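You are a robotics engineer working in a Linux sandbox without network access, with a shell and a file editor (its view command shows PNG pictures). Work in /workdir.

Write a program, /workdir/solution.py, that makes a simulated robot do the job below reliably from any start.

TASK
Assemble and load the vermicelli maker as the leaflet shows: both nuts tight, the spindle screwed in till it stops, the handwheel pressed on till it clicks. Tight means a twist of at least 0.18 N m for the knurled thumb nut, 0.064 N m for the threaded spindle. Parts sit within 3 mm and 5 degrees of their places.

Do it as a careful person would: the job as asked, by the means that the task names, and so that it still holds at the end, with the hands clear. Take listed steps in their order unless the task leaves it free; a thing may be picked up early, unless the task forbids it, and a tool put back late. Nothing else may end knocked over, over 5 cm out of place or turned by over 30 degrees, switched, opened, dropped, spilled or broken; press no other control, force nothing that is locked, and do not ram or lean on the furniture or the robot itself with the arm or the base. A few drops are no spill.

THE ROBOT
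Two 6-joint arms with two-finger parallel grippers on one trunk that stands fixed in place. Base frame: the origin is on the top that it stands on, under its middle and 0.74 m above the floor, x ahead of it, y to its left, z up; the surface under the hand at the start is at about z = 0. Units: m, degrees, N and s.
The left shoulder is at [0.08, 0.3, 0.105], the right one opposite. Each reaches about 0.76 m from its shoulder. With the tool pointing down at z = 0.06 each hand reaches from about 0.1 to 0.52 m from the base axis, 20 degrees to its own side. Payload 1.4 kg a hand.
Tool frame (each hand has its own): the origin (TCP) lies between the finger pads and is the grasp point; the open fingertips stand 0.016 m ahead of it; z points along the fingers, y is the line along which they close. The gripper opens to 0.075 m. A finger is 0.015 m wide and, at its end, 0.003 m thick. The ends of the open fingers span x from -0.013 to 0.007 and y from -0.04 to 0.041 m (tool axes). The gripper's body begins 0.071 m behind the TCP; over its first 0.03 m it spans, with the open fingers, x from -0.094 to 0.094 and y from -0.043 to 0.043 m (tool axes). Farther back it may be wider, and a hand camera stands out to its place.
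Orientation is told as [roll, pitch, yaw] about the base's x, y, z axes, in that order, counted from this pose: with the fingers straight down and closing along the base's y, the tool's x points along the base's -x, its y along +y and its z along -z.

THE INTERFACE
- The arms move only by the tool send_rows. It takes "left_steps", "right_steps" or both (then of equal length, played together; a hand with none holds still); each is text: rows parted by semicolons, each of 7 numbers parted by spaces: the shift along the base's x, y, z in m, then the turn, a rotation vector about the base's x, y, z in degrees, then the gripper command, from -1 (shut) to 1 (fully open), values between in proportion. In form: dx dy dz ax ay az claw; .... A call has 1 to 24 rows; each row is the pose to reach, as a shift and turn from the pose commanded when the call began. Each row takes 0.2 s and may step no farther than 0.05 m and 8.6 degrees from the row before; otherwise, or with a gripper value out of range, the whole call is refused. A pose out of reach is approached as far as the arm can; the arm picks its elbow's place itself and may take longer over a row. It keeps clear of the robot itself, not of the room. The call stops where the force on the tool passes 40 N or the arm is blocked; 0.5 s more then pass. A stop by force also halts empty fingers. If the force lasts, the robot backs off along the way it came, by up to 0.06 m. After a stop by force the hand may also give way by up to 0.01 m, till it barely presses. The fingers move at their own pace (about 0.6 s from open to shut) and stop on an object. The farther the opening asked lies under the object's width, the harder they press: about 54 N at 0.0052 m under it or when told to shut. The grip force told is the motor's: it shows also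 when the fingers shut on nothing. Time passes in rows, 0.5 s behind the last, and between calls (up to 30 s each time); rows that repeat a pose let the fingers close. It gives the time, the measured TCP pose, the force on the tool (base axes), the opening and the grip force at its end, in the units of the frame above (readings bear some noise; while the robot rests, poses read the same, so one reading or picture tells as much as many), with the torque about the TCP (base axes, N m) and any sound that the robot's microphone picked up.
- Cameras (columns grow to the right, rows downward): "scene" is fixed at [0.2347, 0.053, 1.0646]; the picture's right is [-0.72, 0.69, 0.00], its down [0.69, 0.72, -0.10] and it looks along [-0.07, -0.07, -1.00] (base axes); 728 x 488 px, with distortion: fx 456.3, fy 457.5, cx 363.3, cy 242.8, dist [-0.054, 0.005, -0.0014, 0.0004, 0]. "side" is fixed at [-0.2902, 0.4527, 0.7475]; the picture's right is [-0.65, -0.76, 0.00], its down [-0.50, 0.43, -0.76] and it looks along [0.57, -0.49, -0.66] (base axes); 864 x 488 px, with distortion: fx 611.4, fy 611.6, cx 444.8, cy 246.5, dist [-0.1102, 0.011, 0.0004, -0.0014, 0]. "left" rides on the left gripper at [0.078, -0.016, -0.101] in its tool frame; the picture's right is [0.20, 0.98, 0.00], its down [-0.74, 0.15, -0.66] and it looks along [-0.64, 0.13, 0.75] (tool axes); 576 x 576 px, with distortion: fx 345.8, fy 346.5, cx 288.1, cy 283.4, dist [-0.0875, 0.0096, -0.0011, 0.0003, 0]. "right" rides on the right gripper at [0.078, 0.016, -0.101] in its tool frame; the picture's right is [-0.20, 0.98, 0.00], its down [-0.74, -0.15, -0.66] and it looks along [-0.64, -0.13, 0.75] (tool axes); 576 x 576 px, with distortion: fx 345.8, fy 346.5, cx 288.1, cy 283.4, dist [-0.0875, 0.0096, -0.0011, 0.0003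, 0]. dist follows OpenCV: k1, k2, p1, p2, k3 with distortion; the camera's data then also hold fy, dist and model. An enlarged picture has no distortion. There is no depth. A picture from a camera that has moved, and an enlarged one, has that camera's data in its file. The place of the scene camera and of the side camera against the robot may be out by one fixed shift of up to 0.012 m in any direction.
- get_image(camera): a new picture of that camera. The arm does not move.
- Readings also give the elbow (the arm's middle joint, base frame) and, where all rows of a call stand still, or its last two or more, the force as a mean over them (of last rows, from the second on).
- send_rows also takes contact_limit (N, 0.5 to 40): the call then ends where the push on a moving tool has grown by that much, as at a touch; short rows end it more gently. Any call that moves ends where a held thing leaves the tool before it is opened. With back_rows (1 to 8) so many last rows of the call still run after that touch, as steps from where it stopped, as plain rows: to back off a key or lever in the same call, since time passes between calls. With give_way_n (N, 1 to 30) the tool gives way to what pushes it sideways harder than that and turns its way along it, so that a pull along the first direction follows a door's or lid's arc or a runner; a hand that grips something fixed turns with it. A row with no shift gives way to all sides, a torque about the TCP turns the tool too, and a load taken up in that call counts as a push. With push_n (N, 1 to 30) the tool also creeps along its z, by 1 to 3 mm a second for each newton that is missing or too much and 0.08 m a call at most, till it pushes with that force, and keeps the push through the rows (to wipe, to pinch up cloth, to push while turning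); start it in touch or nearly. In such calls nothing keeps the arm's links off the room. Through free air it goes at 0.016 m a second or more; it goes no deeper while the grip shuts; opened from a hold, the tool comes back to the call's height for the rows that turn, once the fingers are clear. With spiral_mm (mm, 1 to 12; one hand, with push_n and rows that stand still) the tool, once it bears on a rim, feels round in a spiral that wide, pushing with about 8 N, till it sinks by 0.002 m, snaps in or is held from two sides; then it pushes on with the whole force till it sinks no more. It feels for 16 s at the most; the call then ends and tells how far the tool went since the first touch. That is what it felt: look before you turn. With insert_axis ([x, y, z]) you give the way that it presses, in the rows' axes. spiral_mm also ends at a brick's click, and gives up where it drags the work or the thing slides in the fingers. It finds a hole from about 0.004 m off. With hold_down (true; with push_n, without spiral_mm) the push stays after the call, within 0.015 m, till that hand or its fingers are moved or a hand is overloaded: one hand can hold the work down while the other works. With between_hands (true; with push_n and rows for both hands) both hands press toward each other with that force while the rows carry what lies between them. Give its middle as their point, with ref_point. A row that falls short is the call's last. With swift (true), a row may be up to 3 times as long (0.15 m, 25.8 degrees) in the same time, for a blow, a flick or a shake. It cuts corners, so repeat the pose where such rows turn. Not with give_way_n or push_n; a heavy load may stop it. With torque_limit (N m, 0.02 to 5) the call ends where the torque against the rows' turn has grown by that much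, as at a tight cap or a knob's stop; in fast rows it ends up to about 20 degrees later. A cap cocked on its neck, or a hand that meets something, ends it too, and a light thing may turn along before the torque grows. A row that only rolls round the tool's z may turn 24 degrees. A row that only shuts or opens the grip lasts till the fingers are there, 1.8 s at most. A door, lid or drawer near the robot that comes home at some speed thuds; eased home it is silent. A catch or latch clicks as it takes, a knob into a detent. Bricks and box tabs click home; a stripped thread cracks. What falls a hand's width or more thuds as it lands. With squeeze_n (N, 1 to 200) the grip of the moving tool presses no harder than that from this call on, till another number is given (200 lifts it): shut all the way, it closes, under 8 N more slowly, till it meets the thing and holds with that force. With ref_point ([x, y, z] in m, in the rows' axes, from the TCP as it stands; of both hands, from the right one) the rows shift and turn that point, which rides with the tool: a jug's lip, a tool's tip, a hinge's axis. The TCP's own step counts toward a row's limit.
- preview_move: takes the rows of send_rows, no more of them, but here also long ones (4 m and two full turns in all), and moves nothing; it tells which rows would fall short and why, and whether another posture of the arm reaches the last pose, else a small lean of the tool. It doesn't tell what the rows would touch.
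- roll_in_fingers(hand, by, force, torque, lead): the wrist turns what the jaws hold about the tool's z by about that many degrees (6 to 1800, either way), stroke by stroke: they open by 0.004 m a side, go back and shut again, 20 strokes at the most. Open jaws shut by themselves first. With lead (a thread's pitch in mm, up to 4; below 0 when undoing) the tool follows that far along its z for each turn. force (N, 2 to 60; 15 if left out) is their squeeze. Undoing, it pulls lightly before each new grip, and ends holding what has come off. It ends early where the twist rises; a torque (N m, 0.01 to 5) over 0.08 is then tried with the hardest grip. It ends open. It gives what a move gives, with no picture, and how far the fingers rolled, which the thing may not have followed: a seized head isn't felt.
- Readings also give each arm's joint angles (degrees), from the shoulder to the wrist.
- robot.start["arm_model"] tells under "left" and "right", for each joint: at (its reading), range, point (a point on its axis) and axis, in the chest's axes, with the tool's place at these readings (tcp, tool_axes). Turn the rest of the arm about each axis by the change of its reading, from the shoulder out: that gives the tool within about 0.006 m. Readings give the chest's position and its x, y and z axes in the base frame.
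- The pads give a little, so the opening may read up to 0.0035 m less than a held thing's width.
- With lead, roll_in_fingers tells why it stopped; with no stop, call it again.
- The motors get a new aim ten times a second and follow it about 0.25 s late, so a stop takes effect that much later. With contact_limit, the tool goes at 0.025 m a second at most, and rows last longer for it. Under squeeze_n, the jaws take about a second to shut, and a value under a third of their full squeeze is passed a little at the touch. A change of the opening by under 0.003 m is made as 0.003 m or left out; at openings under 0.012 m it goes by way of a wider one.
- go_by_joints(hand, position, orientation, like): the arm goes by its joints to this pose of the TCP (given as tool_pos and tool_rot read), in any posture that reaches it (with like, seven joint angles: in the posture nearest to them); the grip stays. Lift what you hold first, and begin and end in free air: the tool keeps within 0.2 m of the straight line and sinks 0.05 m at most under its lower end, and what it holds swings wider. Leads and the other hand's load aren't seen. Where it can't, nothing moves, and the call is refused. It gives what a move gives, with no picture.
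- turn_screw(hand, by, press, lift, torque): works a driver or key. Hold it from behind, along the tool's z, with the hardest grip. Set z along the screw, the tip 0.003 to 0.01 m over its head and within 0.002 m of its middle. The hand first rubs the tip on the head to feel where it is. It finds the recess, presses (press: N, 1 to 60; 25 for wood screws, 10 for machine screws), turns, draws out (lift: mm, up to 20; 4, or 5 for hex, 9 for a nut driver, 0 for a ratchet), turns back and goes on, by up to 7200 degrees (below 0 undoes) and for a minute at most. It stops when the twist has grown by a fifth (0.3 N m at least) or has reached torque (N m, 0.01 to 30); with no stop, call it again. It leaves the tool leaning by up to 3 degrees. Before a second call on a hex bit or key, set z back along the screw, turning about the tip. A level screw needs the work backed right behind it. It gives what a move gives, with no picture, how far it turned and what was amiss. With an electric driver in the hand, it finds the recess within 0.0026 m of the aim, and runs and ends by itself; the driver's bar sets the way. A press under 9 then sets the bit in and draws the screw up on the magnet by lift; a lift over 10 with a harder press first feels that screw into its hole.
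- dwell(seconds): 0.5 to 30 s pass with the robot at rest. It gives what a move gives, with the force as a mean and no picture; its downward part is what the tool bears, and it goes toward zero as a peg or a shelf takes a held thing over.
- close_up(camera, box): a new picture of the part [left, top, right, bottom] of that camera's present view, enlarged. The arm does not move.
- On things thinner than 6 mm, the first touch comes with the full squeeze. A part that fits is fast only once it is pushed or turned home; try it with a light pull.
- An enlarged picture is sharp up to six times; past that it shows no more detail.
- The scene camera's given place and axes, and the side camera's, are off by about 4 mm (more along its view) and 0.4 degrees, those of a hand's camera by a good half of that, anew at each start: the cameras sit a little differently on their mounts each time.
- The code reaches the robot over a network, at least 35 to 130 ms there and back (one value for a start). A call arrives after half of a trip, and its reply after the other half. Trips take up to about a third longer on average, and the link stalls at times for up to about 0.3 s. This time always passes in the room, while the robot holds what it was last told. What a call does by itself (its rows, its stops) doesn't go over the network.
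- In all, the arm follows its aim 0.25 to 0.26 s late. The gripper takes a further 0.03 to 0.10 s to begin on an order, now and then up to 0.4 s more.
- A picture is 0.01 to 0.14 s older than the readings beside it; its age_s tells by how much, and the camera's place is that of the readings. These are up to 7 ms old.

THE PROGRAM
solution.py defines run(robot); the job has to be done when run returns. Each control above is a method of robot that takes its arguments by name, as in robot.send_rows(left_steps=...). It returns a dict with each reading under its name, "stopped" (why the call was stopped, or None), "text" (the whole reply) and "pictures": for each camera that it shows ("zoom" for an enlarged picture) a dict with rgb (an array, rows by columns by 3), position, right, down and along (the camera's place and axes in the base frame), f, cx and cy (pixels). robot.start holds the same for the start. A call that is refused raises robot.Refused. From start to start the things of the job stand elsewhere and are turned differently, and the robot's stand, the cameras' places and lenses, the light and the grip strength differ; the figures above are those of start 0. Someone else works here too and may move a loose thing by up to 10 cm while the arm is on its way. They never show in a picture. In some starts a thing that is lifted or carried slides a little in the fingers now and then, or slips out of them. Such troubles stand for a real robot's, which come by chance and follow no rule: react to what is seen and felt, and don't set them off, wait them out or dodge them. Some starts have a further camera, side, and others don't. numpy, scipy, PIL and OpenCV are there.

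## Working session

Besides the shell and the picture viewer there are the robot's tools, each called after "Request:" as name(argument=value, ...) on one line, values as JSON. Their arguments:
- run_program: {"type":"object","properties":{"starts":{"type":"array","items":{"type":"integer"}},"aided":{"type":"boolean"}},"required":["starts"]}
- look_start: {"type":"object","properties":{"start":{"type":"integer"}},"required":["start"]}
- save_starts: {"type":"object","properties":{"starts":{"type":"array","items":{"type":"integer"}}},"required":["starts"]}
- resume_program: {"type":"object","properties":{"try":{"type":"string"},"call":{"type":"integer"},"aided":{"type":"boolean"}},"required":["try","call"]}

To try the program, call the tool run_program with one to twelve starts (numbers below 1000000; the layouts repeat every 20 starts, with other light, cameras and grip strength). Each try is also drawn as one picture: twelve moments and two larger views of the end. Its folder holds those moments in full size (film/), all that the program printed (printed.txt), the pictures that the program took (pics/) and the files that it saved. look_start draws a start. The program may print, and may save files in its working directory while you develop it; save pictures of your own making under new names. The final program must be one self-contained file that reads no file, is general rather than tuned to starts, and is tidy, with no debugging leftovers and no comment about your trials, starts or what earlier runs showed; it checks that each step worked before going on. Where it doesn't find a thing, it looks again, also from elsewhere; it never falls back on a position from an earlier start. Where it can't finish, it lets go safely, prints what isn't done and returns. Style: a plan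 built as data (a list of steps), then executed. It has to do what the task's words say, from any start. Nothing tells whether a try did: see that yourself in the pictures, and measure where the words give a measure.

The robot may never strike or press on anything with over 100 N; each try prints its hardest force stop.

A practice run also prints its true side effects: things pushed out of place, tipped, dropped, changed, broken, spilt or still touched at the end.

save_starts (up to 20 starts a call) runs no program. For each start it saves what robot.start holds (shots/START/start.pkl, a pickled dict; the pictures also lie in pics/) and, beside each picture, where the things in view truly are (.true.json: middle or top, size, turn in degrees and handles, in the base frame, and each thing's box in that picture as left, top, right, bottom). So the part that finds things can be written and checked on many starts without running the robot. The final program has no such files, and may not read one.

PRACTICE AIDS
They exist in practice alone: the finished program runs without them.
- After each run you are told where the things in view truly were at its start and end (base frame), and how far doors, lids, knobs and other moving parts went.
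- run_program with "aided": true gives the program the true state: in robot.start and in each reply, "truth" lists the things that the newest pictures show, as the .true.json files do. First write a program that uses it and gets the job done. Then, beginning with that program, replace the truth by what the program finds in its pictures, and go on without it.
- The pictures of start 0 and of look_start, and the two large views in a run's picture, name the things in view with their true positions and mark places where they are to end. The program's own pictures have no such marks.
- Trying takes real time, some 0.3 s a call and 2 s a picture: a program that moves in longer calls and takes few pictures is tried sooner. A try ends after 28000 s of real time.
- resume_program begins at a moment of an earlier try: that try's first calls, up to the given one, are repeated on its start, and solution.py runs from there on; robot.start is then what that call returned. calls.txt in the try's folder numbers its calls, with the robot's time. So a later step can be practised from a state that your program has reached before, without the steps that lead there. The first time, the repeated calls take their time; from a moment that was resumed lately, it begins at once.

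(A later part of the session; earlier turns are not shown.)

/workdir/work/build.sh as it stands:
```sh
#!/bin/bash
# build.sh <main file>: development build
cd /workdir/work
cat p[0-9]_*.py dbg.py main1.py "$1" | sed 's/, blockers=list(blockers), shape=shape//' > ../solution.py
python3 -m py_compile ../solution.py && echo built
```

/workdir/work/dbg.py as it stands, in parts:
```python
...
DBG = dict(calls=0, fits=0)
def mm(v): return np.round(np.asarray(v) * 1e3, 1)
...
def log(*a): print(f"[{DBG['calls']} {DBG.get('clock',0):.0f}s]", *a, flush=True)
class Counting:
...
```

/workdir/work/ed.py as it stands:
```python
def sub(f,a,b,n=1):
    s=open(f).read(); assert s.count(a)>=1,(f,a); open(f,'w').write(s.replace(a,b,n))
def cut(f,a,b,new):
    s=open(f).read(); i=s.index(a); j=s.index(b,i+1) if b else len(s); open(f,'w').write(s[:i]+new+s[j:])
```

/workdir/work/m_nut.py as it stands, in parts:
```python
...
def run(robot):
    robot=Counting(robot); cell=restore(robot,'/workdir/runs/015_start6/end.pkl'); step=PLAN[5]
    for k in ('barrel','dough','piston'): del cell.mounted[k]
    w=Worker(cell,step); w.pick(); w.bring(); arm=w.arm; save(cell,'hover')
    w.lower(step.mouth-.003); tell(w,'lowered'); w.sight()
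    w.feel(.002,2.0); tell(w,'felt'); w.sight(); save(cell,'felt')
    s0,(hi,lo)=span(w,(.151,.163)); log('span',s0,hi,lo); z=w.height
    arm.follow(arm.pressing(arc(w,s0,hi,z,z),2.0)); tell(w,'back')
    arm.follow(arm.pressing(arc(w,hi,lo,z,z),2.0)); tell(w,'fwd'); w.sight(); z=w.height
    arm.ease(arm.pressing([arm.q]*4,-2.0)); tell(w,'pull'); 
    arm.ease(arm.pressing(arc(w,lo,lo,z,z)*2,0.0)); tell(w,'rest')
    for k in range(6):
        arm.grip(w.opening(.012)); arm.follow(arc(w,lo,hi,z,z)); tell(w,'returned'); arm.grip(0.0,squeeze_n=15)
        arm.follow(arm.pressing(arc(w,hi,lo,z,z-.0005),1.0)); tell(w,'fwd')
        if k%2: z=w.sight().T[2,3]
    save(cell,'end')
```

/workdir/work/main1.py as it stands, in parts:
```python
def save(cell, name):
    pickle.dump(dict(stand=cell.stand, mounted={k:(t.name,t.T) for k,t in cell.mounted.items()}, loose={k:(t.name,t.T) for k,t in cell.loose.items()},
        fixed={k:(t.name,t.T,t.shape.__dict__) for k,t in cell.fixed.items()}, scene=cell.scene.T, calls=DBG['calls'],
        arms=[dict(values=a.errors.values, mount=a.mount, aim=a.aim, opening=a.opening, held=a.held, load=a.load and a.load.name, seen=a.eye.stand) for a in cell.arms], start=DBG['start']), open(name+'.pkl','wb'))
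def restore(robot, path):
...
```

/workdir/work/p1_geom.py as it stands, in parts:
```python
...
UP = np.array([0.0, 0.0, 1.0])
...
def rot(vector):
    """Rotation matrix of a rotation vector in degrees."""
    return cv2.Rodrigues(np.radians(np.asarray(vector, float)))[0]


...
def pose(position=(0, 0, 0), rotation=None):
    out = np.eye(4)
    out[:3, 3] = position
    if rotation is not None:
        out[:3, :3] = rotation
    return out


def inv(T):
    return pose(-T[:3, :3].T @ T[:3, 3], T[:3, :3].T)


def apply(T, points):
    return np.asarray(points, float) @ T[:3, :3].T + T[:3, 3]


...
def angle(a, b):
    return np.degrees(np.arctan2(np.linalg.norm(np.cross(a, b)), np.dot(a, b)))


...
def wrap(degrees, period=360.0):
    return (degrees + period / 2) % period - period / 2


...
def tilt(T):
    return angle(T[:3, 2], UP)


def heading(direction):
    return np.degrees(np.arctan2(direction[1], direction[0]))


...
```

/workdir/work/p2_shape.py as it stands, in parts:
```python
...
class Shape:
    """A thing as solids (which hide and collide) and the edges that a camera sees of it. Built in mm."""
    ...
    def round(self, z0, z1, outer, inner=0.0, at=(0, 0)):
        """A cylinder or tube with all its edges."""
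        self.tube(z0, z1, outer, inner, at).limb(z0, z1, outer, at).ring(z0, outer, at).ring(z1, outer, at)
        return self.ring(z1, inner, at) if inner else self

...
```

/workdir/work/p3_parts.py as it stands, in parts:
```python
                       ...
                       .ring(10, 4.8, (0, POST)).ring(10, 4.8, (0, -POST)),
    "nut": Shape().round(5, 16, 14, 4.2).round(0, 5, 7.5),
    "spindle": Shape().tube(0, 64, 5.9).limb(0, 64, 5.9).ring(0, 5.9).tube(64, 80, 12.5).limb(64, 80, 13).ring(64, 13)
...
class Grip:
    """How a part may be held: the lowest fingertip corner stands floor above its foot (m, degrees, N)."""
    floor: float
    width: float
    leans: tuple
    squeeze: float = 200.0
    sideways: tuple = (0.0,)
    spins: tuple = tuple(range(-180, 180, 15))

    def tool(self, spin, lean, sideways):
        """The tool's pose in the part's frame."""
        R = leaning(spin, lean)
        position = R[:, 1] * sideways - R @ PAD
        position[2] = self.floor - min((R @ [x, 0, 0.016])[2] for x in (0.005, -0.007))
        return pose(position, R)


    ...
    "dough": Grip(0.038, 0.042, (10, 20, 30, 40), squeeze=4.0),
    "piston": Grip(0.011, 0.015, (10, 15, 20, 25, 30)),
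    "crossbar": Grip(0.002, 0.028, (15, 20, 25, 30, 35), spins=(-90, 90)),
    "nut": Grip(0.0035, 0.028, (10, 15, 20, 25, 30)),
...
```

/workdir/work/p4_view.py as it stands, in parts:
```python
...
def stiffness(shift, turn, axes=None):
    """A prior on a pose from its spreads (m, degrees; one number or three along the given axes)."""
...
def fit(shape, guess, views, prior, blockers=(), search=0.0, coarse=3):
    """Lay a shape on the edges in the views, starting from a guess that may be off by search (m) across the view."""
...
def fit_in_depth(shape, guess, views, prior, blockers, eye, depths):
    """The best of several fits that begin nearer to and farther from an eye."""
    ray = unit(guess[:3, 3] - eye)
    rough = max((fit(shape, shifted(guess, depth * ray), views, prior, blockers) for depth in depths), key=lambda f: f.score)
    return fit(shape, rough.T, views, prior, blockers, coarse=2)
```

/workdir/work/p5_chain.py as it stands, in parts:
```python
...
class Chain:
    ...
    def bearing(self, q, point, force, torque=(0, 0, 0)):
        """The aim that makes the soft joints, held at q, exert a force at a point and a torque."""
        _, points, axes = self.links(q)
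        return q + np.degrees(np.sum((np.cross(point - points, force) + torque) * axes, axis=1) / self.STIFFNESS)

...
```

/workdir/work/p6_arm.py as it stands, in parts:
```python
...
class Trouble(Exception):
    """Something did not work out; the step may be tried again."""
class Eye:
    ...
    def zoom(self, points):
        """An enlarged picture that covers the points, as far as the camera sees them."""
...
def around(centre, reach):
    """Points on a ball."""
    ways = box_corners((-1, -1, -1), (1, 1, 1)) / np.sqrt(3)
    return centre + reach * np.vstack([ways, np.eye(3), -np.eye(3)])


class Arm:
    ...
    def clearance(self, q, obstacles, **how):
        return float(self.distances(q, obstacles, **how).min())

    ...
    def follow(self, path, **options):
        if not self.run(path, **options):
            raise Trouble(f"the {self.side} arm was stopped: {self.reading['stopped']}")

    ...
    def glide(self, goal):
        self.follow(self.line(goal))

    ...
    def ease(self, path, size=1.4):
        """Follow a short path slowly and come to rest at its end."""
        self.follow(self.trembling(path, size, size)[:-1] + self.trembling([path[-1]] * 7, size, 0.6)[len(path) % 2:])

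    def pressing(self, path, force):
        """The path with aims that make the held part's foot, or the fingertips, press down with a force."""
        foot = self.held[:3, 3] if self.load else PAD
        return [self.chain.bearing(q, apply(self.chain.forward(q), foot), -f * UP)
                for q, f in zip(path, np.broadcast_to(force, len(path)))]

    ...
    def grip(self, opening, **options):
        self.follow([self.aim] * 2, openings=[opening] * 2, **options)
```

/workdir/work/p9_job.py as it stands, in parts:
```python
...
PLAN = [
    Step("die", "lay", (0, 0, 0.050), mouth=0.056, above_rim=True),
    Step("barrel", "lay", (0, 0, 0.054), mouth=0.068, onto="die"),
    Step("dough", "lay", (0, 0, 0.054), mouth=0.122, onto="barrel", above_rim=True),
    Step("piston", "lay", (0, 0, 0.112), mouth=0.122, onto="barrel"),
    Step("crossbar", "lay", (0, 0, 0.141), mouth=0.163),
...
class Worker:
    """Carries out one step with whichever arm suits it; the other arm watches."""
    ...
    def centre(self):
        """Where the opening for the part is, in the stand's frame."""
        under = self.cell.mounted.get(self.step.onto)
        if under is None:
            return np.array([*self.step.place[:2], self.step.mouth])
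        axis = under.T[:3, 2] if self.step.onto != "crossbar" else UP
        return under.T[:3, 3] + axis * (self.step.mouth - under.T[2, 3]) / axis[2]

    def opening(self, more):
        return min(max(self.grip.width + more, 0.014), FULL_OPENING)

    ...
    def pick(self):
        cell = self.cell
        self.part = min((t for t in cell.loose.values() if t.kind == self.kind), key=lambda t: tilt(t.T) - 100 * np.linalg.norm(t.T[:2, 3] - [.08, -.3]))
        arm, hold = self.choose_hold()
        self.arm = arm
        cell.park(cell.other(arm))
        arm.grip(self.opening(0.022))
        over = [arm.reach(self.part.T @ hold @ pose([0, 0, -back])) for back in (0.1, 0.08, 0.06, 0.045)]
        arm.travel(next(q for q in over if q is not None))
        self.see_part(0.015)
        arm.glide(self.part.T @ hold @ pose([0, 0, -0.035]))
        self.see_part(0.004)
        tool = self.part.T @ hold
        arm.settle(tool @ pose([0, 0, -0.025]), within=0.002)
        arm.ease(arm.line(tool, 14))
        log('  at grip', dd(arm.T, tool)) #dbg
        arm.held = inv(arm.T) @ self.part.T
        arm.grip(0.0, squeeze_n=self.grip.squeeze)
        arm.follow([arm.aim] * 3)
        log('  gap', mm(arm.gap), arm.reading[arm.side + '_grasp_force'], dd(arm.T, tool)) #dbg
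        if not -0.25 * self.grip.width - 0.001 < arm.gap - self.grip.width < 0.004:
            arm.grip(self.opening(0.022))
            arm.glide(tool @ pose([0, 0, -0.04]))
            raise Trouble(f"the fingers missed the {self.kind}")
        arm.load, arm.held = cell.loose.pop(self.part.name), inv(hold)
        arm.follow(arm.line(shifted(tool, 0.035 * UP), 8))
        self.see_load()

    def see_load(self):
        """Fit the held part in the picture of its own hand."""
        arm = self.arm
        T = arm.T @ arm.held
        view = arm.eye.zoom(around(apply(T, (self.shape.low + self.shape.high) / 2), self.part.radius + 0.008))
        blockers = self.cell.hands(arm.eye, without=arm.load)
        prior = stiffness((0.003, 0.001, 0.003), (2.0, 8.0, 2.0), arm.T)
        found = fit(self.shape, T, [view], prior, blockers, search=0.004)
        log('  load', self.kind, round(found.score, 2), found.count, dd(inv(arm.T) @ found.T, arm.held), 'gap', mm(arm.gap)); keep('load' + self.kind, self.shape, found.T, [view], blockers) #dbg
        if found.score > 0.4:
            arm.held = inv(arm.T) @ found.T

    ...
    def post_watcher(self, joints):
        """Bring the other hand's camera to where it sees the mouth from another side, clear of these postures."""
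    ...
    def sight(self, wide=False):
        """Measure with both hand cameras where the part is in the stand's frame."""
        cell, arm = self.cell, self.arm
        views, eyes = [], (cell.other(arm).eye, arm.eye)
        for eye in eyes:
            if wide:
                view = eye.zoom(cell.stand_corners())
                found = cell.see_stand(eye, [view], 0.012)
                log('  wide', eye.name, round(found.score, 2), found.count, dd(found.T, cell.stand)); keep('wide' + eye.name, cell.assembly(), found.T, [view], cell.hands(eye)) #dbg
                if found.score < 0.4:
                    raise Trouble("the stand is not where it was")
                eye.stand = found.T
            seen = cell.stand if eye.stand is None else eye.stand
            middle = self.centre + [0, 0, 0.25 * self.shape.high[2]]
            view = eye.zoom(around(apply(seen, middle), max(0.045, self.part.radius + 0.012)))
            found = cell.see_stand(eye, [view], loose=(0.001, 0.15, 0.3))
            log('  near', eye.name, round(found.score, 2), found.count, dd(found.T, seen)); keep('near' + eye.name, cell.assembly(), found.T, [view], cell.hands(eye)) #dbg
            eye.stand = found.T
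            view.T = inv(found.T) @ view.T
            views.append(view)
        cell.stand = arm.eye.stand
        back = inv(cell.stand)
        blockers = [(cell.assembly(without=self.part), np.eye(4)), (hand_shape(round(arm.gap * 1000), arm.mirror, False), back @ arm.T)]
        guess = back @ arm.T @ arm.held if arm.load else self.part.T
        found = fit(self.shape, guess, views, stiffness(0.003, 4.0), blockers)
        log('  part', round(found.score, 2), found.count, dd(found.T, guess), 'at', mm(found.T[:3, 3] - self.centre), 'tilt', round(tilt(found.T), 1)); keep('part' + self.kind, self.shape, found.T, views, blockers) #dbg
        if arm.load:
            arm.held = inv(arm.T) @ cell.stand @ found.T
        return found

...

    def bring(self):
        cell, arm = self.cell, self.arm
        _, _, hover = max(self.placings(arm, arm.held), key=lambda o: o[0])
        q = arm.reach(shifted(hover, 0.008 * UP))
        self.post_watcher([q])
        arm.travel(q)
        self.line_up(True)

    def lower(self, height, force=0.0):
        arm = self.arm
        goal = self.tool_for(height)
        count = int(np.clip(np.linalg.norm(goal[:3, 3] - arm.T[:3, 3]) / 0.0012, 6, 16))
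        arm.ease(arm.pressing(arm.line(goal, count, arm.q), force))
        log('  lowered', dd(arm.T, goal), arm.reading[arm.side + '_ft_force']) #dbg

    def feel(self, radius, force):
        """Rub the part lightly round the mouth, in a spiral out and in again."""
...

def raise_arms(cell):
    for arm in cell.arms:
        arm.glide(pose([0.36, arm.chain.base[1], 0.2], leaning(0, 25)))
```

View /workdir/work/a.png

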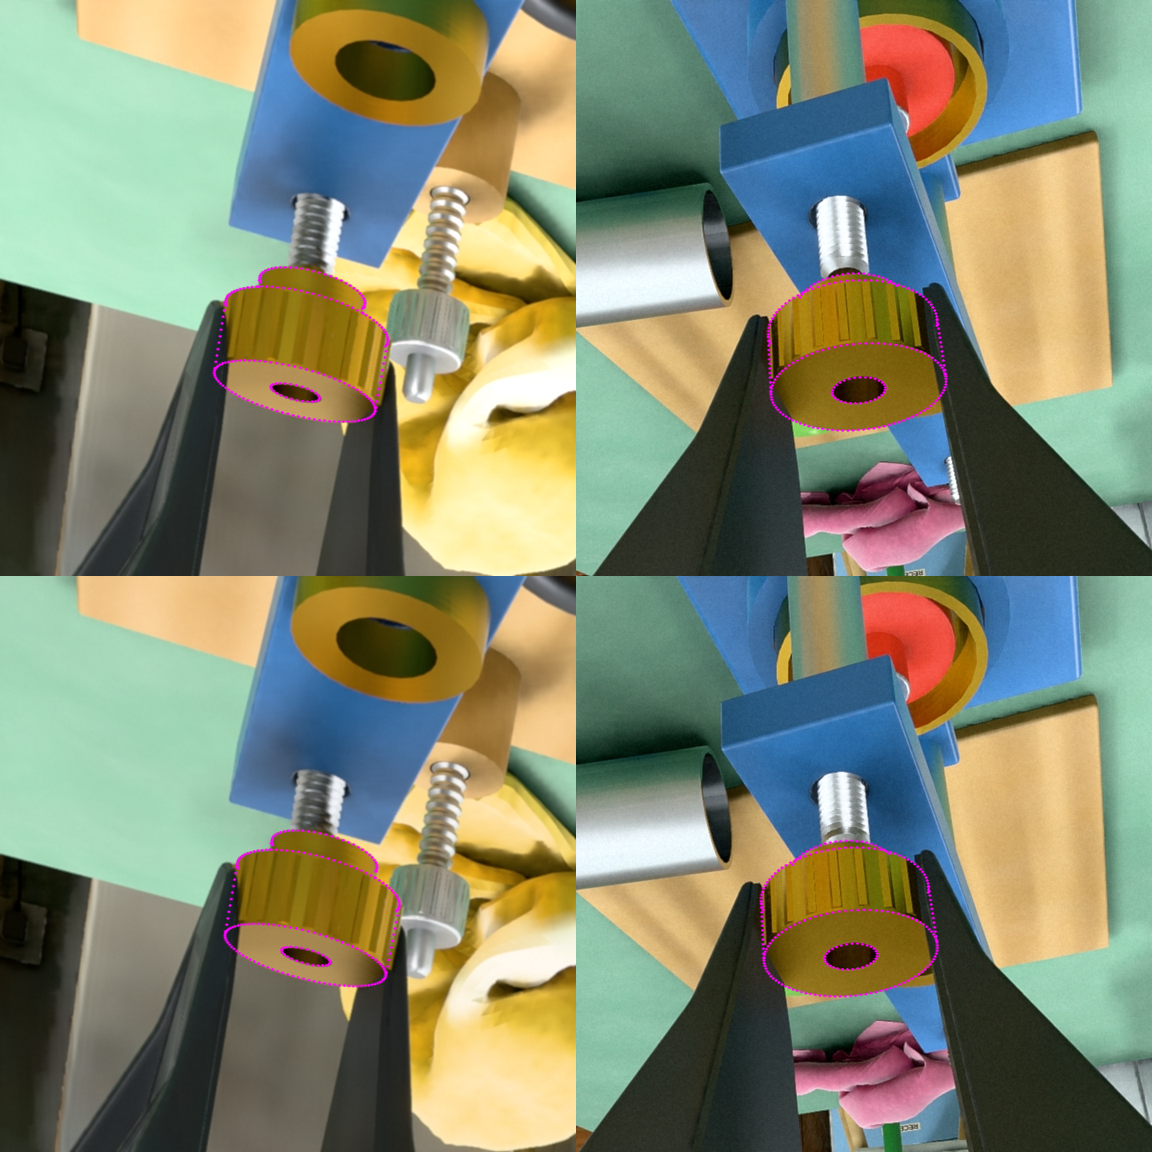

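```bash
cd /workdir/work; python3 - <<'E'
from ed import *
sub('p3_parts.py','Shape().round(5, 16, 14, 4.2).round(0, 5, 7.5)','Shape().round(5, 16, 13.8, 4.2).round(0, 5, 9)')
sub('p9_job.py','found = fit(self.shape, T, [view], prior, blockers, search=0.004)','found = fit_in_depth(self.shape, T, [view], prior, blockers, view.eye, (-0.005, 0, 0.005))')
sub('p9_job.py','''        found = fit(self.shape, guess, views, stiffness(0.003, 4.0), blockers)
''','''        depths = (-0.008, -0.004, 0, 0.004, 0.008) if wide else (0,)
        found = fit_in_depth(self.shape, guess, views, stiffness(0.003, 4.0), blockers, views[1].eye, depths)
''')
sub('p9_job.py','key=lambda t: tilt(t.T) - 100 * np.linalg.norm(t.T[:2, 3] - [.08, -.3]))','key=lambda t: tilt(t.T))')
sub('m_nut.py',"    for k in range(6):","    for k in range(6):\n        if k and arm.gap<.02: break")
E
./build.sh m_nut.py
```

```text
built
```

Request:
resume_program(try="015_start6", call=248, aided=true)

```text
start 6: the program ran to its end; ended at 612 s after 74 calls; force stops 0; side effects: bp nut0 is still touched; picture: runs/020_start6/film.png
truly, at the start (base frame, m): brass noodle die middle [0.2, 0.122, 0.017], turned 10.0 degrees; press barrel middle [0.184, 0.263, 0.042], turned 37.0 degrees; roll of rice dough middle [0.308, 0.266, 0.037], turned 167.0 degrees; press piston middle [0.327, 0.156, 0.02], turned -119.0 degrees; press crossbar middle [0.379, -0.255, 0.024], turned 94.0 degrees; knurled thumb nut middle [0.176, -0.295, 0.016], turned -74.0 degrees; knurled thumb nut middle [0.231, -0.398, 0.009], turned 3.0 degrees; threaded spindle middle [0.27, -0.35, 0.055], turned -90.0 degrees; press handwheel middle [0.287, -0.214, 0.021], turned 4.0 degrees; pink napkin middle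 [0.333, 0.398, 0.019], its own corners [[0.314, 0.342, 0.001], [0.227, 0.374, 0.017], [0.283, 0.443, 0.001], [0.459, 0.348, 0.006]], 26% lying open; spindle board middle [0.275, -0.275, 0.019], turned -90.0 degrees; barrel board middle [0.275, 0.165, 0.004], turned -90.0 degrees; vermicelli maker leaflet middle [0.521, -0.126, 0.133], turned -89.0 degrees; yellow t-shirt middle [0.341, -0.517, 0.032], its own corners (two of the hem, then the upper outer ends) [[0.239, -0.544, 0.002], [0.328, -0.559, 0.001], [0.414, -0.589, 0.003], [0.303, -0.424, 0.001]], the middle of its top edge [0.437, -0.483, 0.009], 23% lying open; vermicelli maker stand middle [0.21, -0.055, 0.082], turned -90.0 degrees
truly, at the end (base frame, m): brass noodle die middle [0.21, -0.055, 0.059], turned 1.0 degrees; press barrel middle [0.334, 0.03, 0.025], turned 81.0 degrees; roll of rice dough middle [0.328, -0.196, 0.029], turned -148.0 degrees; press piston middle [0.211, -0.057, 0.066], turned -157.0 degrees; press crossbar middle [0.21, -0.056, 0.149], turned 90.0 degrees; knurled thumb nut middle [0.21, -0.113, 0.165], turned 53.0 degrees; knurled thumb nut middle [0.231, -0.398, 0.009], turned 4.0 degrees; threaded spindle middle [0.27, -0.35, 0.055], turned -90.0 degrees; press handwheel middle [0.29, -0.248, 0.021], turned -7.0 degrees; vermicelli maker stand middle [0.21, -0.055, 0.082], turned -90.0 degrees; spindle board middle [0.275, -0.275, 0.019], turned -90.0 degrees; barrel board middle [0.275, 0.165, 0.004], turned -90.0 degrees; vermicelli maker leaflet middle [0.521, -0.126, 0.133], turned -89.0 degrees
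```

```bash
cd /workdir/runs; cat 020_start6/log.txt | cut -c1-250 | grep -v "near"
```

```text
[249 468s]   hold right 10 0.0 10.4 9.8
[249 468s]   hold right 15 0.0 4.3 10.7
[249 468s]   hold right 20 0.0 -6.1 11.5
[249 468s]   hold right 25 0.0 -6.4 11.5
[249 468s]   hold right 30 0.0 -7.1 11.5
[253 479s]   see nut 0.76 167 [-2.4 -1.6  2.8  0.2 -1.1  0. ] z 11.9 tilt 0.8
[255 481s]   see nut 0.73 205 [ 0.1  0.8 -1.3  0.1 -0.2  0. ] z 10.5 tilt 0.6
[259 499s]   at grip [ 1.3  0.4 -0.2  0.  -0.1  0. ]
[261 501s]   gap 27.0 50.6 [ 1.5  0.4  0.1  0.  -0.2 -0.1]
[263 504s]   load nut 0.78 164 [ 1.   0.1  0.7  0.2  0.4 -0. ] gap 27.0
[267 515s]   wide left 0.85 116 [-2.2 -2.9 -0.6  0.1 -0.2 -0. ]
[269 515s]   wide right 0.74 579 [-2.1 -0.3  0.1 -0.3  0.1  0.5]
[270 515s]   part 0.66 243 [ 0.2  0.1 -0.3 -0.1  0.1  0. ] at [ 3.  -2.2 12.8] tilt 0.6
[275 529s]   part 0.68 227 [ 0.3  0.1 -0.2  0.1 -0.4 -0. ] at [0.3 1.  4.6] tilt 0.4
[279 538s]   part 0.69 227 [-0. -0.  0. -0. -0. -0.] at [-0.4  0.9  5.2] tilt 0.2
[280 542s]   lowered [-0.5  0.1  1.1  0.1 -0.3  0.4] [-0.2, -1.2, -0.1]
[280 542s] lowered foot [-0.4  0.2 -1.8] spin 79 tilt 0.3 F [-0.2, -1.2, -0.1] M [-0.02, 0.02, -0.02] gap 27.0
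[282 542s]   part 0.67 226 [-0.1 -0.1  0.1 -0.1  0.  -0. ] at [ 0.2  0.1 -1.9] tilt 0.2
[284 553s]   felt [-0.  -0.5 -3.1 -0.5  0.2  0.1] [-0.3, -0.4, -2.2]
[284 553s] felt foot [-0.1 -0.6 -4.1] spin 79 tilt 0.5 F [-0.3, -0.4, -2.2] M [0.04, -0.03, -0.02] gap 27.0
[286 553s]   part 0.67 227 [ 0.1  0.2 -0.1  0.9 -0.4  0. ] at [-0.1 -0.5 -4.3] tilt 0.5
[286 553s] span 79.28142678055242 99.28142678055242 54.28142678055242
[287 556s] back foot [ 0.9  2.2 -4.5] spin 98 tilt 0.8 F [0.9, -0.4, 0.8] M [0.05, 0.04, -0.13] gap 25.8
[288 558s] fwd foot [ 2.3  0.9 -4.7] spin 55 tilt 0.8 F [2.1, -0.6, 2.4] M [0.36, 0.09, 0.05] gap 25.8
[290 558s]   part 0.77 191 [-2.6 -1.1 -0.1  0.4  0.3  0. ] at [ 0.2 -0.2 -4.4] tilt 0.7
[291 561s] pull foot [ 0.1  0.  -4.2] spin 56 tilt 0.9 F [0.4, -1.1, -3.9] M [0.1, -0.02, 0.0] gap 25.8
[292 564s] rest foot [ 0.2 -0.1 -4.3] spin 54 tilt 0.3 F [-0.5, -0.8, -0.9] M [0.06, 0.05, -0.03] gap 25.8
[294 568s] returned foot [ 1.6 -0.7 -3.9] spin 99 tilt 0.4 F [-0.6, 0.1, 0.2] M [0.0, -0.05, -0.04] gap 39.9
[296 572s] fwd foot [ 1.2 -0.5 -4.3] spin 55 tilt 0.7 F [0.6, 0.1, 0.9] M [0.07, -0.01, 0.1] gap 26.2
[298 575s] returned foot [ 1.2 -1.1 -3.9] spin 99 tilt 0.5 F [0.4, 0.3, -0.8] M [0.0, -0.02, -0.03] gap 40.3
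[300 580s] fwd foot [ 1.  -0.5 -4.2] spin 55 tilt 0.6 F [0.6, 0.9, 2.8] M [0.01, 0.01, 0.07] gap 26.2
[302 580s]   part 0.73 200 [-0.2  0.1 -0.7  0.9  0.2  0. ] at [ 0.1 -0.3 -4.8] tilt 0.8
[304 584s] returned foot [ 0.8 -1.3 -4.1] spin 99 tilt 0.2 F [0.5, -0.1, -0.4] M [-0.02, -0.02, -0.04] gap 40.3
[306 588s] fwd foot [ 0.9 -0.1 -4.6] spin 55 tilt 0.8 F [-0.9, -0.3, 1.1] M [0.04, 0.0, 0.05] gap 26.2
[308 592s] returned foot [ 1.7 -0.6 -4. ] spin 99 tilt 0.4 F [1.4, 1.5, 0.6] M [-0.02, -0.04, -0.06] gap 40.3
[310 596s] fwd foot [ 0.9 -0.2 -4.6] spin 56 tilt 0.9 F [0.3, -2.2, 0.0] M [0.12, -0.02, 0.08] gap 26.2
[312 596s]   part 0.74 206 [-0.6 -0.1 -0.5  0.6  0.4  0. ] at [ 0.1 -0.3 -5. ] tilt 0.7
[314 600s] returned foot [ 1.6 -0.5 -4. ] spin 99 tilt 0.6 F [0.7, 0.2, 0.8] M [-0.03, 0.02, 0.01] gap 40.3
[316 604s] fwd foot [ 0.7 -0.1 -4.4] spin 55 tilt 0.9 F [-1.5, -2.5, 0.0] M [0.15, -0.02, 0.03] gap 26.6
[318 607s] returned foot [ 1.8 -1.4 -3.6] spin 99 tilt 0.3 F [-0.4, 0.2, 1.0] M [-0.03, -0.03, -0.04] gap 39.5
[320 611s] fwd foot [ 0.6  0.1 -4.4] spin 55 tilt 0.8 F [1.0, -0.5, 3.3] M [0.15, 0.05, 0.11] gap 26.6
[322 611s]   part 0.71 218 [-0.4 -0.1 -1.1  0.4  0.2  0. ] at [ 0.2 -0.2 -5.4] tilt 0.9
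{'wall dwell': 1, 'n dwell': 1, 'wall send_rows': 324, 'n send_rows': 50, 'wall close_up': 30, 'n close_up': 23} cpu 10
```

```bash
cd /workdir/runs; for d in 005_*; do echo $d; ls -l --time-style=full-iso $d $d/pics | awk '{print $7,$9}' | grep ':' | sort | sed -n '1p;2p;$p'; tail -1 $d/calls.txt; done; nproc; uptime
```

```text
005_start13
00:00:00.000000000 000_left.json
00:00:00.000000000 000_left.png
15:54:30.507094858 film
291 235.0 s send_rows
005_start2
00:00:00.000000000 000_left.json
00:00:00.000000000 000_left.png
15:54:21.263094468 film
291 229.1 s send_rows
005_start6
00:00:00.000000000 000_left.json
00:00:00.000000000 000_left.png
15:54:46.859095547 film
291 242.9 s send_rows
2
 18:42:35 up  3:20,  0 users,  load average: 0.16, 0.10, 0.13
```

```bash
cd /workdir/work
python3 - <<'E'
from ed import *
sub('p9_job.py','def raise_arms','''class Strokes:
    """Turns a part on its thread, stroke by stroke, with the hand swinging about the thread's axis."""

    def __init__(self, worker):
        self.worker, self.arm, self.cell = worker, worker.arm, worker.cell
        self.open = worker.opening(0.011)
        obstacles = self.cell.obstacles(self.arm, without=[worker.part], with_arm=False)
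        options = []
        for lean in worker.grip.turning:
            self.hold, run = worker.grip.tool(0, lean, 0), []
            home = heading(apply(inv(self.cell.stand), self.arm.chain.base) - worker.centre) + 180
            for spin in home + np.arange(-110, 111, 5):
                joints = [self.arm.errors.joints(self.tool(spin, z)) for z in (worker.step.place[2], worker.step.mouth - 0.003)]
                free = all(margin > 5 for _, margin in joints) and self.arm.clearance(
                    joints[0][0], obstacles, gap=self.open, loaded=False) > 0.006
                run = run + [spin] if free else []
                if run:
                    options.append((run[-1] - run[0] - 0.3 * lean, self.hold, run[-1], run[0]))
        if not options or max(o[0] for o in options) < 20:
            raise Trouble(f"no room to turn the {worker.kind}")
        _, self.hold, self.first, self.last = max(options, key=lambda o: o[0])

    def tool(self, spin, height):
        return self.cell.stand @ pose([*self.worker.centre[:2], height], rot([0, 0, spin])) @ self.hold

    def arc(self, spins, heights, stride):
        """Rows from one turn and height to another."""
        count, rows = int(abs(spins[1] - spins[0]) / stride) + 2, [self.arm.q]
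        for spin, height in zip(np.linspace(*spins, count), np.linspace(*heights, count)):
            rows.append(self.arm.errors.joints(self.tool(spin, height), rows[-1])[0])
        return rows[1:]


def raise_arms''')
sub('p3_parts.py','''    spins: tuple = tuple(range(-180, 180, 15))
''','''    spins: tuple = tuple(range(-180, 180, 15))
    turning: tuple = ()
''')
sub('p3_parts.py','(10, 15, 20, 25, 30)),\n    "spindle": Grip(0.0645, 0.026, (30, 35, 40))','(10, 15, 20, 25, 30), turning=(20, 25, 30, 35)),\n    "spindle": Grip(0.0645, 0.026, (25, 30, 35, 40), turning=(30, 35, 40, 45))')
sub('p9_job.py','''    def bring(self):''','''    def bring(self, postures=()):''')
sub('p9_job.py','self.post_watcher([q])','self.post_watcher([q, *postures])')
E
cat > m_nut.py <<'E'
def tr(n):
    t=DBG['truth']; t=t['things'] if isinstance(t,dict) else t
    return [(x['centre'],x['yaw']) for x in t if x['name'].endswith(n) and x['centre'][2]>.07]
def tell(w,tag):
    arm=w.arm; T=inv(w.cell.stand)@arm.T@arm.held
    log(tag,'foot',mm(T[:3,3]-w.centre),'spin',round(heading(T[:3,0]),1),'F',arm.reading[arm.side+'_ft_force'],'M',arm.reading[arm.side+'_moment'],'gap',mm(arm.gap),arm.reading[arm.side+'_grasp_force'],tr(w.kind),tr('stand'))
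def spin_of(w): return heading((inv(w.cell.stand)@w.arm.T@w.arm.held)[:3,0])
def twist(w,tau):
    arm=w.arm; c=arm.chain.bearing(arm.q,np.zeros(3),np.zeros(3),-tau*UP)
    arm.ease(list(np.linspace(arm.aim,c,4)[1:]),1.0); tell(w,f'twist {tau}')
@quiet
def run(robot):
    robot=Counting(robot); cell=restore(robot,'/workdir/runs/015_start6/end.pkl'); step=PLAN[5]
    for k in ('barrel','dough','piston'): del cell.mounted[k]
    w=Worker(cell,step); w.pick(); arm=w.arm; S=Strokes(w); log('strokes',S.first,S.last,angle(S.hold[:3,2],-UP))
    w.bring(S.arc((S.first,S.last),(.155,.155),30))
    w.lower(step.mouth-.004,1.0); tell(w,'lowered'); z=w.sight().T[2,3]
    if z>step.mouth-.0035: w.feel(.002,2.0); z=w.sight().T[2,3]
    arm.ease(arm.pressing([arm.q]*2,-2.0)); tell(w,'pull'); arm.ease([arm.q]*2,1.0)
    arm.grip(S.open); arm.load=None; s=S.last+np.clip(wrap(heading(-(inv(cell.stand)@arm.T)[:3,0])-S.last),0,S.first-S.last)
    arm.glide(S.tool(s,z)); arm.held=inv(S.hold); tell(w,'leaned')
    for k in range(22):
        z1=max(z-.00125*(S.first-S.last)/360,.151)
        back=S.arc((s,S.first),(z,z),16); fwd=S.arc((S.first,S.last),(z,z1),16)
        path=[back[0]]+back[1:]+[back[-1]]*2+fwd[1:]
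        arm.follow(path,openings=[S.open]*(len(back)+1)+[0.0]*len(fwd),swift=True,squeeze_n=10); s=S.last; z=z1
        cell.scene.zoom(around(apply(cell.stand,w.centre),.1)); tell(w,f'stroke {k} z {mm(z)}')
        if k%6==5:
            arm.load=w.part; z=w.sight().T[2,3]; arm.load=None; arm.held=inv(S.hold)
        if z<=.151 and abs(arm.reading[arm.side+'_moment'][2])>.12: break
    arm.grip(S.open); s=(S.first+S.last)/2; arm.follow(S.arc((S.last,s),(z,z),7)); arm.grip(0.0,squeeze_n=200); tell(w,'gripped')
    for tau in (.1,.2,.3,.3,0,-.1,-.2,0,.3,.4,.5,.6,.8,1.0,1.3,0):
        twist(w,tau); cell.scene.zoom(around(apply(cell.stand,w.centre),.1)); log('     ',tr('nut'),tr('stand'))
    save(cell,'end')
E
./build.sh m_nut.py
```

```text
built
```

Request:
resume_program(try="015_start6", call=248, aided=true)

```text
start 6: the program ran to its end; ended at 698 s after 111 calls; force stops 0; side effects: bp nut0 is still touched; picture: runs/021_start6/film.png
truly, at the start (base frame, m): brass noodle die middle [0.2, 0.122, 0.017], turned 10.0 degrees; press barrel middle [0.184, 0.263, 0.042], turned 37.0 degrees; roll of rice dough middle [0.308, 0.266, 0.037], turned 167.0 degrees; press piston middle [0.327, 0.156, 0.02], turned -119.0 degrees; press crossbar middle [0.379, -0.255, 0.024], turned 94.0 degrees; knurled thumb nut middle [0.176, -0.295, 0.016], turned -74.0 degrees; knurled thumb nut middle [0.231, -0.398, 0.009], turned 3.0 degrees; threaded spindle middle [0.27, -0.35, 0.055], turned -90.0 degrees; press handwheel middle [0.287, -0.214, 0.021], turned 4.0 degrees; pink napkin middle [0.333, 0.398, 0.019], its own corners [[0.314, 0.342, 0.001], [0.227, 0.374, 0.017], [0.283, 0.443, 0.001], [0.459, 0.348, 0.006]], 26% lying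 open; spindle board middle [0.275, -0.275, 0.019], turned -90.0 degrees; barrel board middle [0.275, 0.165, 0.004], turned -90.0 degrees; vermicelli maker leaflet middle [0.521, -0.126, 0.133], turned -89.0 degrees; yellow t-shirt middle [0.341, -0.517, 0.032], its own corners (two of the hem, then the upper outer ends) [[0.239, -0.544, 0.002], [0.328, -0.559, 0.001], [0.414, -0.589, 0.003], [0.303, -0.424, 0.001]], the middle of its top edge [0.437, -0.483, 0.009], 23% lying open; vermicelli maker stand middle [0.21, -0.055, 0.082], turned -90.0 degrees
truly, at the end (base frame, m): brass noodle die middle [0.21, -0.055, 0.059], turned 1.0 degrees; press barrel middle [0.334, 0.03, 0.025], turned 81.0 degrees; roll of rice dough middle [0.328, -0.196, 0.029], turned -148.0 degrees; press piston middle [0.211, -0.057, 0.066], turned -157.0 degrees; press crossbar middle [0.21, -0.056, 0.149], turned 90.0 degrees; knurled thumb nut middle [0.21, -0.113, 0.159], turned -27.0 degrees; knurled thumb nut middle [0.231, -0.398, 0.009], turned 4.0 degrees; threaded spindle middle [0.27, -0.35, 0.055], turned -90.0 degrees; press handwheel middle [0.29, -0.248, 0.021], turned -7.0 degrees; vermicelli maker stand middle [0.21, -0.055, 0.082], turned -90.0 degrees; spindle board middle [0.275, -0.275, 0.019], turned -90.0 degrees; barrel board middle [0.275, 0.165, 0.004], turned -90.0 degrees; vermicelli maker leaflet middle [0.521, -0.126, 0.133], turned -89.0 degrees; yellow t-shirt middle [0.341, -0.517, 0.032], its own corners (two of the hem, then the upper outer ends) [[0.239, -0.544, 0.002], [0.328, -0.559, 0.001], [0.414, -0.589, 0.003], [0.303, -0.424, 0.001]], the middle of its top edge [0.437, -0.483, 0.009], 23% lying open
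```

```bash
cd /workdir/runs; cat 021_start6/log.txt | cut -c1-250 | grep -v "near\|hold"
```

```text
[253 478s]   see nut 0.75 170 [-2.9 -1.7  2.6  0.1 -1.2  0. ] z 11.7 tilt 0.8
[255 480s]   see nut 0.73 205 [ 0.5  0.7 -1.3  0.1 -0.1  0. ] z 10.5 tilt 0.7
[259 498s]   at grip [ 1.7  0.8  0.1  0.  -0.2  0.1]
[261 501s]   gap 27.0 50.6 [ 1.8  0.6  0.3  0.  -0.3  0. ]
[263 503s]   load nut 0.8 161 [ 1.2  0.2  0.7 -0.2  0.2  0. ] gap 27.0
[263 503s] strokes 116.72480632679813 -13.27519367320187 29.999999999999996
[267 515s]   wide left 0.85 120 [-2.4 -3.  -0.8  0.1 -0.1 -0. ]
[269 515s]   wide right 0.74 575 [-1.8 -0.4  0.2 -0.3 -0.   0.5]
[270 515s]   part 0.67 241 [ 0.4  0.1 -0.4 -0.2 -0.3 -0. ] at [ 2.3 -1.8 12.4] tilt 0.6
[275 529s]   part 0.71 228 [ 0.2  0.1 -0.2  0.2 -0.1  0. ] at [-0.5  0.1  4.5] tilt 0.0
[276 533s]   lowered [-0.1 -0.7 -0.2 -0.2  0.  -0.1] [-0.1, -0.9, -0.5]
[276 533s] lowered foot [-0.1 -0.8 -4.2] spin 79.3 F [-0.1, -0.9, -0.5] M [0.02, 0.01, 0.0] gap 27.0 50.8 [([0.21, -0.113, 0.167], 6.0)] [([0.21, -0.055, 0.082], -90.0)]
[278 533s]   part 0.69 228 [-0.   0.   0.1  0.5 -0.3  0. ] at [ 0.1 -0.5 -4.3] tilt 0.5
[279 536s] pull foot [-0.1 -0.4 -4.2] spin 79.2 F [0.8, 0.5, -0.8] M [-0.01, 0.01, 0.04] gap 27.0 51.1 [([0.21, -0.113, 0.167], 5.0)] [([0.21, -0.055, 0.082], -90.0)]
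[282 541s] leaned foot [ 0.2 -1.  -2.1] spin 49.2 F [1.1, 1.7, 2.2] M [-0.04, 0.06, 0.01] gap 38.8 0.0 [([0.21, -0.113, 0.167], 5.0)] [([0.21, -0.055, 0.082], -90.0)]
[284 546s] stroke 0 z 158.2 foot [ 0.7  0.6 -4.5] spin -12.8 F [0.4, -0.7, 0.6] M [-0.1, 0.08, 0.04] gap 25.8 10.3 [([0.21, -0.113, 0.166], -125.0)] [([0.21, -0.055, 0.082], -90.0)]
[286 552s] stroke 1 z 157.8 foot [ 1.2  0.6 -4.9] spin -12.8 F [0.3, -3.0, 0.2] M [0.1, -0.03, 0.06] gap 25.8 11.2 [([0.21, -0.113, 0.166], 102.0)] [([0.21, -0.055, 0.082], -90.0)]
[288 558s] stroke 2 z 157.3 foot [ 0.9  0.7 -6.5] spin -12.8 F [0.4, -1.5, 0.3] M [-0.09, 0.11, 0.03] gap 26.6 12.2 [([0.21, -0.113, 0.165], -29.0)] [([0.21, -0.055, 0.082], -90.0)]
[290 564s] stroke 3 z 156.9 foot [ 0.4  0.9 -6.7] spin -12.9 F [1.4, -2.0, -0.2] M [-0.09, 0.09, 0.04] gap 27.0 10.4 [([0.21, -0.113, 0.165], -159.0)] [([0.21, -0.055, 0.082], -90.0)]
[292 570s] stroke 4 z 156.4 foot [ 1.3  0.4 -6.8] spin -13.0 F [0.5, -3.2, 0.6] M [0.01, -0.02, 0.13] gap 27.4 12.8 [([0.21, -0.113, 0.164], 71.0)] [([0.21, -0.055, 0.082], -90.0)]
[294 576s] stroke 5 z 156.0 foot [ 1.7  0.5 -7.3] spin -13.0 F [0.1, -1.8, -0.5] M [0.15, -0.06, 0.06] gap 27.4 13.3 [([0.21, -0.113, 0.164], -57.0)] [([0.21, -0.055, 0.082], -90.0)]
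[296 576s]   part 0.7 205 [-1.4  0.2  0.3 -0.6  0.2 -0. ] at [-0.  -0.  -7.2] tilt 0.2
[298 582s] stroke 6 z 155.4 foot [ 1.   0.1 -8. ] spin -12.9 F [-0.4, -3.4, -0.1] M [0.03, -0.04, 0.1] gap 27.4 10.0 [([0.21, -0.113, 0.163], 175.0)] [([0.21, -0.055, 0.082], -90.0)]
[300 588s] stroke 7 z 154.9 foot [ 0.3  0.1 -9.1] spin -12.8 F [0.3, -1.4, 0.3] M [-0.1, 0.05, 0.04] gap 26.6 11.8 [([0.21, -0.113, 0.163], 47.0)] [([0.21, -0.055, 0.082], -90.0)]
[302 594s] stroke 8 z 154.5 foot [ 1.6 -0.1 -8.9] spin -12.7 F [0.4, -1.8, -0.7] M [0.0, 0.09, 0.08] gap 25.8 6.4 [([0.21, -0.113, 0.163], -80.0)] [([0.21, -0.055, 0.082], -90.0)]
[304 600s] stroke 9 z 154.0 foot [ 0.8  0.1 -9.8] spin -12.8 F [1.3, -2.4, -0.3] M [-0.11, 0.11, 0.06] gap 25.8 12.8 [([0.21, -0.113, 0.162], 147.0)] [([0.21, -0.055, 0.082], -90.0)]
[306 607s] stroke 10 z 153.6 foot [ 0.9  0.1 -9.5] spin -12.9 F [0.5, -1.1, 0.5] M [-0.13, 0.07, 0.08] gap 26.6 10.0 [([0.21, -0.113, 0.162], 16.0)] [([0.21, -0.055, 0.082], -90.0)]
[308 612s] stroke 11 z 153.1 foot [  1.    0.1 -11.2] spin -13.0 F [1.0, -2.2, -0.8] M [-0.08, 0.14, 0.06] gap 27.0 13.2 [([0.21, -0.113, 0.161], -115.0)] [([0.21, -0.055, 0.082], -90.0)]
[310 612s]   part 0.74 194 [-0.8  0.   1.2 -0.2 -0.1 -0. ] at [ 0.1 -0.1 -9.8] tilt 0.4
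[312 619s] stroke 12 z 152.8 foot [  1.1  -0.2 -10.9] spin -13.1 F [1.2, -3.4, 0.3] M [0.01, 0.08, 0.08] gap 27.4 8.0 [([0.21, -0.113, 0.161], 116.0)] [([0.21, -0.055, 0.082], -90.0)]
[314 625s] stroke 13 z 152.3 foot [  1.6  -0.4 -10.6] spin -13.2 F [-0.6, -3.8, -0.1] M [0.15, -0.01, 0.05] gap 27.4 12.7 [([0.21, -0.113, 0.16], -13.0)] [([0.21, -0.055, 0.082], -90.0)]
[316 631s] stroke 14 z 151.9 foot [  1.9  -0.2 -11.4] spin -12.8 F [0.3, -2.2, -0.4] M [-0.13, 0.0, 0.02] gap 27.4 12.5 [([0.21, -0.113, 0.16], -141.0)] [([0.21, -0.055, 0.082], -90.0)]
[318 637s] stroke 15 z 151.4 foot [  0.9  -0.2 -11.9] spin -12.9 F [1.1, -2.3, -0.3] M [-0.06, 0.02, 0.05] gap 26.6 11.1 [([0.21, -0.113, 0.159], 92.0)] [([0.21, -0.055, 0.082], -90.0)]
[320 643s] stroke 16 z 151.0 foot [ -2.2   0.4 -13.4] spin -12.0 F [1.1, -1.8, 0.2] M [-0.05, 0.08, 0.12] gap 27.4 11.3 [([0.21, -0.113, 0.159], -21.0)] [([0.21, -0.055, 0.082], -90.0)]
[322 650s] stroke 17 z 151.0 foot [  1.3  -0.2 -11.8] spin -12.3 F [2.0, -2.0, 0.3] M [-0.04, 0.14, 0.13] gap 27.4 10.3 [([0.21, -0.113, 0.159], -21.0)] [([0.21, -0.055, 0.082], -90.0)]
[324 650s]   part 0.7 157 [-1.1  0.  -0.4 -0.2  0.1 -0. ] at [  0.6  -0.4 -12.4] tilt 0.4
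[327 656s] gripped foot [  0.8  -1.3 -11.2] spin 51.4 F [-0.4, 0.6, 0.6] M [0.06, 0.11, -0.1] gap 25.5 50.8 [([0.21, -0.113, 0.159], -21.0)] [([0.21, -0.055, 0.082], -90.0)]
[328 658s] twist 0.1 foot [  0.6  -1.6 -11.3] spin 50.1 F [-0.7, 0.8, 0.6] M [0.08, 0.03, -0.1] gap 25.5 51.1 [([0.21, -0.113, 0.159], -20.0)] [([0.21, -0.055, 0.082], -90.0)]
[329 658s]       [([0.21, -0.113, 0.159], -20.0)] [([0.21, -0.055, 0.082], -90.0)]
[330 661s] twist 0.2 foot [  0.7  -1.8 -11.3] spin 49.5 F [-2.1, -1.0, -0.4] M [0.0, -0.16, -0.02] gap 25.5 51.4 [([0.21, -0.113, 0.159], -20.0)] [([0.21, -0.055, 0.082], -90.0)]
[331 661s]       [([0.21, -0.113, 0.159], -20.0)] [([0.21, -0.055, 0.082], -90.0)]
[332 664s] twist 0.3 foot [  0.9  -2.  -11.3] spin 49.1 F [-2.0, 0.5, -0.7] M [-0.07, -0.34, 0.06] gap 25.1 50.9 [([0.21, -0.113, 0.159], -20.0)] [([0.21, -0.055, 0.082], -90.0)]
[333 664s]       [([0.21, -0.113, 0.159], -20.0)] [([0.21, -0.055, 0.082], -90.0)]
[334 666s] twist 0.3 foot [  0.9  -2.  -11.4] spin 48.9 F [-1.4, 0.4, 0.8] M [-0.1, -0.4, 0.03] gap 25.1 51.4 [([0.21, -0.113, 0.159], -20.0)] [([0.21, -0.055, 0.082], -90.0)]
[335 666s]       [([0.21, -0.113, 0.159], -20.0)] [([0.21, -0.055, 0.082], -90.0)]
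[336 669s] twist 0 foot [  0.2  -1.4 -11.3] spin 49.1 F [-1.3, -0.9, 0.1] M [-0.05, -0.18, 0.0] gap 25.1 51.1 [([0.21, -0.113, 0.159], -20.0)] [([0.21, -0.055, 0.082], -90.0)]
[337 669s]       [([0.21, -0.113, 0.159], -20.0)] [([0.21, -0.055, 0.082], -90.0)]
[338 672s] twist -0.1 foot [ -0.3  -1.2 -11.3] spin 49.3 F [0.6, -0.3, -0.1] M [0.04, -0.04, -0.02] gap 25.1 51.1 [([0.21, -0.113, 0.159], -20.0)] [([0.21, -0.055, 0.082], -90.0)]
[339 672s]       [([0.21, -0.113, 0.159], -20.0)] [([0.21, -0.055, 0.082], -90.0)]
[340 674s] twist -0.2 foot [ -0.6  -1.1 -11.2] spin 49.6 F [-0.2, -0.1, -1.0] M [0.1, -0.05, -0.08] gap 25.1 50.5 [([0.21, -0.113, 0.159], -20.0)] [([0.21, -0.055, 0.082], -90.0)]
[341 674s]       [([0.21, -0.113, 0.159], -20.0)] [([0.21, -0.055, 0.082], -90.0)]
[342 677s] twist 0 foot [ -0.2  -1.4 -11.2] spin 49.5 F [1.0, 0.2, 0.5] M [0.09, 0.02, -0.02] gap 25.1 50.9 [([0.21, -0.113, 0.159], -20.0)] [([0.21, -0.055, 0.082], -90.0)]
[343 677s]       [([0.21, -0.113, 0.159], -20.0)] [([0.21, -0.055, 0.082], -90.0)]
[344 680s] twist 0.3 foot [  0.5  -1.9 -11.4] spin 49.1 F [1.0, 0.1, 0.2] M [0.05, 0.12, 0.2] gap 25.1 51.0 [([0.21, -0.113, 0.159], -20.0)] [([0.21, -0.055, 0.082], -90.0)]
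[345 680s]       [([0.21, -0.113, 0.159], -20.0)] [([0.21, -0.055, 0.082], -90.0)]
[346 682s] twist 0.4 foot [  0.9  -2.2 -11.3] spin 48.5 F [-1.1, 1.2, 0.2] M [-0.1, -0.26, 0.15] gap 25.1 50.8 [([0.21, -0.113, 0.159], -21.0)] [([0.21, -0.055, 0.082], -90.0)]
[347 682s]       [([0.21, -0.113, 0.159], -21.0)] [([0.21, -0.055, 0.082], -90.0)]
[348 685s] twist 0.5 foot [  1.   -2.2 -11.3] spin 48.0 F [-1.3, 1.5, 0.3] M [-0.28, -0.39, 0.22] gap 25.1 50.7 [([0.21, -0.113, 0.159], -21.0)] [([0.21, -0.055, 0.082], -90.0)]
[349 685s]       [([0.21, -0.113, 0.159], -21.0)] [([0.21, -0.055, 0.082], -90.0)]
[350 687s] twist 0.6 foot [  1.   -2.2 -11.3] spin 47.5 F [-2.1, 1.1, 0.2] M [-0.25, -0.44, 0.25] gap 25.1 50.7 [([0.21, -0.113, 0.159], -21.0)] [([0.21, -0.055, 0.082], -90.0)]
[351 687s]       [([0.21, -0.113, 0.159], -21.0)] [([0.21, -0.055, 0.082], -90.0)]
[352 690s] twist 0.8 foot [  1.1  -2.2 -11.3] spin 45.9 F [-2.2, 1.2, 0.0] M [-0.25, -0.49, 0.33] gap 25.1 51.2 [([0.21, -0.113, 0.159], -22.0)] [([0.21, -0.055, 0.082], -90.0)]
[353 690s]       [([0.21, -0.113, 0.159], -22.0)] [([0.21, -0.055, 0.082], -90.0)]
[354 693s] twist 1.0 foot [  1.1  -2.1 -11.4] spin 43.7 F [-1.5, 1.9, 0.7] M [-0.35, -0.4, 0.36] gap 25.1 51.3 [([0.21, -0.113, 0.159], -24.0)] [([0.21, -0.055, 0.082], -90.0)]
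[355 693s]       [([0.21, -0.113, 0.159], -24.0)] [([0.21, -0.055, 0.082], -90.0)]
[356 695s] twist 1.3 foot [  1.1  -1.9 -11.2] spin 40.5 F [-3.1, 1.5, -0.5] M [-0.34, -0.42, 0.45] gap 25.5 51.1 [([0.21, -0.113, 0.159], -27.0)] [([0.21, -0.055, 0.082], -90.0)]
[357 695s]       [([0.21, -0.113, 0.159], -27.0)] [([0.21, -0.055, 0.082], -90.0)]
[358 698s] twist 0 foot [  0.3  -1.7 -11.3] spin 40.9 F [-0.2, 0.2, 0.0] M [-0.22, -0.18, 0.03] gap 25.5 50.9 [([0.21, -0.113, 0.159], -27.0)] [([0.21, -0.055, 0.082], -90.0)]
[359 698s]       [([0.21, -0.113, 0.159], -27.0)] [([0.21, -0.055, 0.082], -90.0)]
{'wall dwell': 2, 'n dwell': 1, 'wall send_rows': 524, 'n send_rows': 59, 'wall close_up': 45, 'n close_up': 51} cpu 9
```

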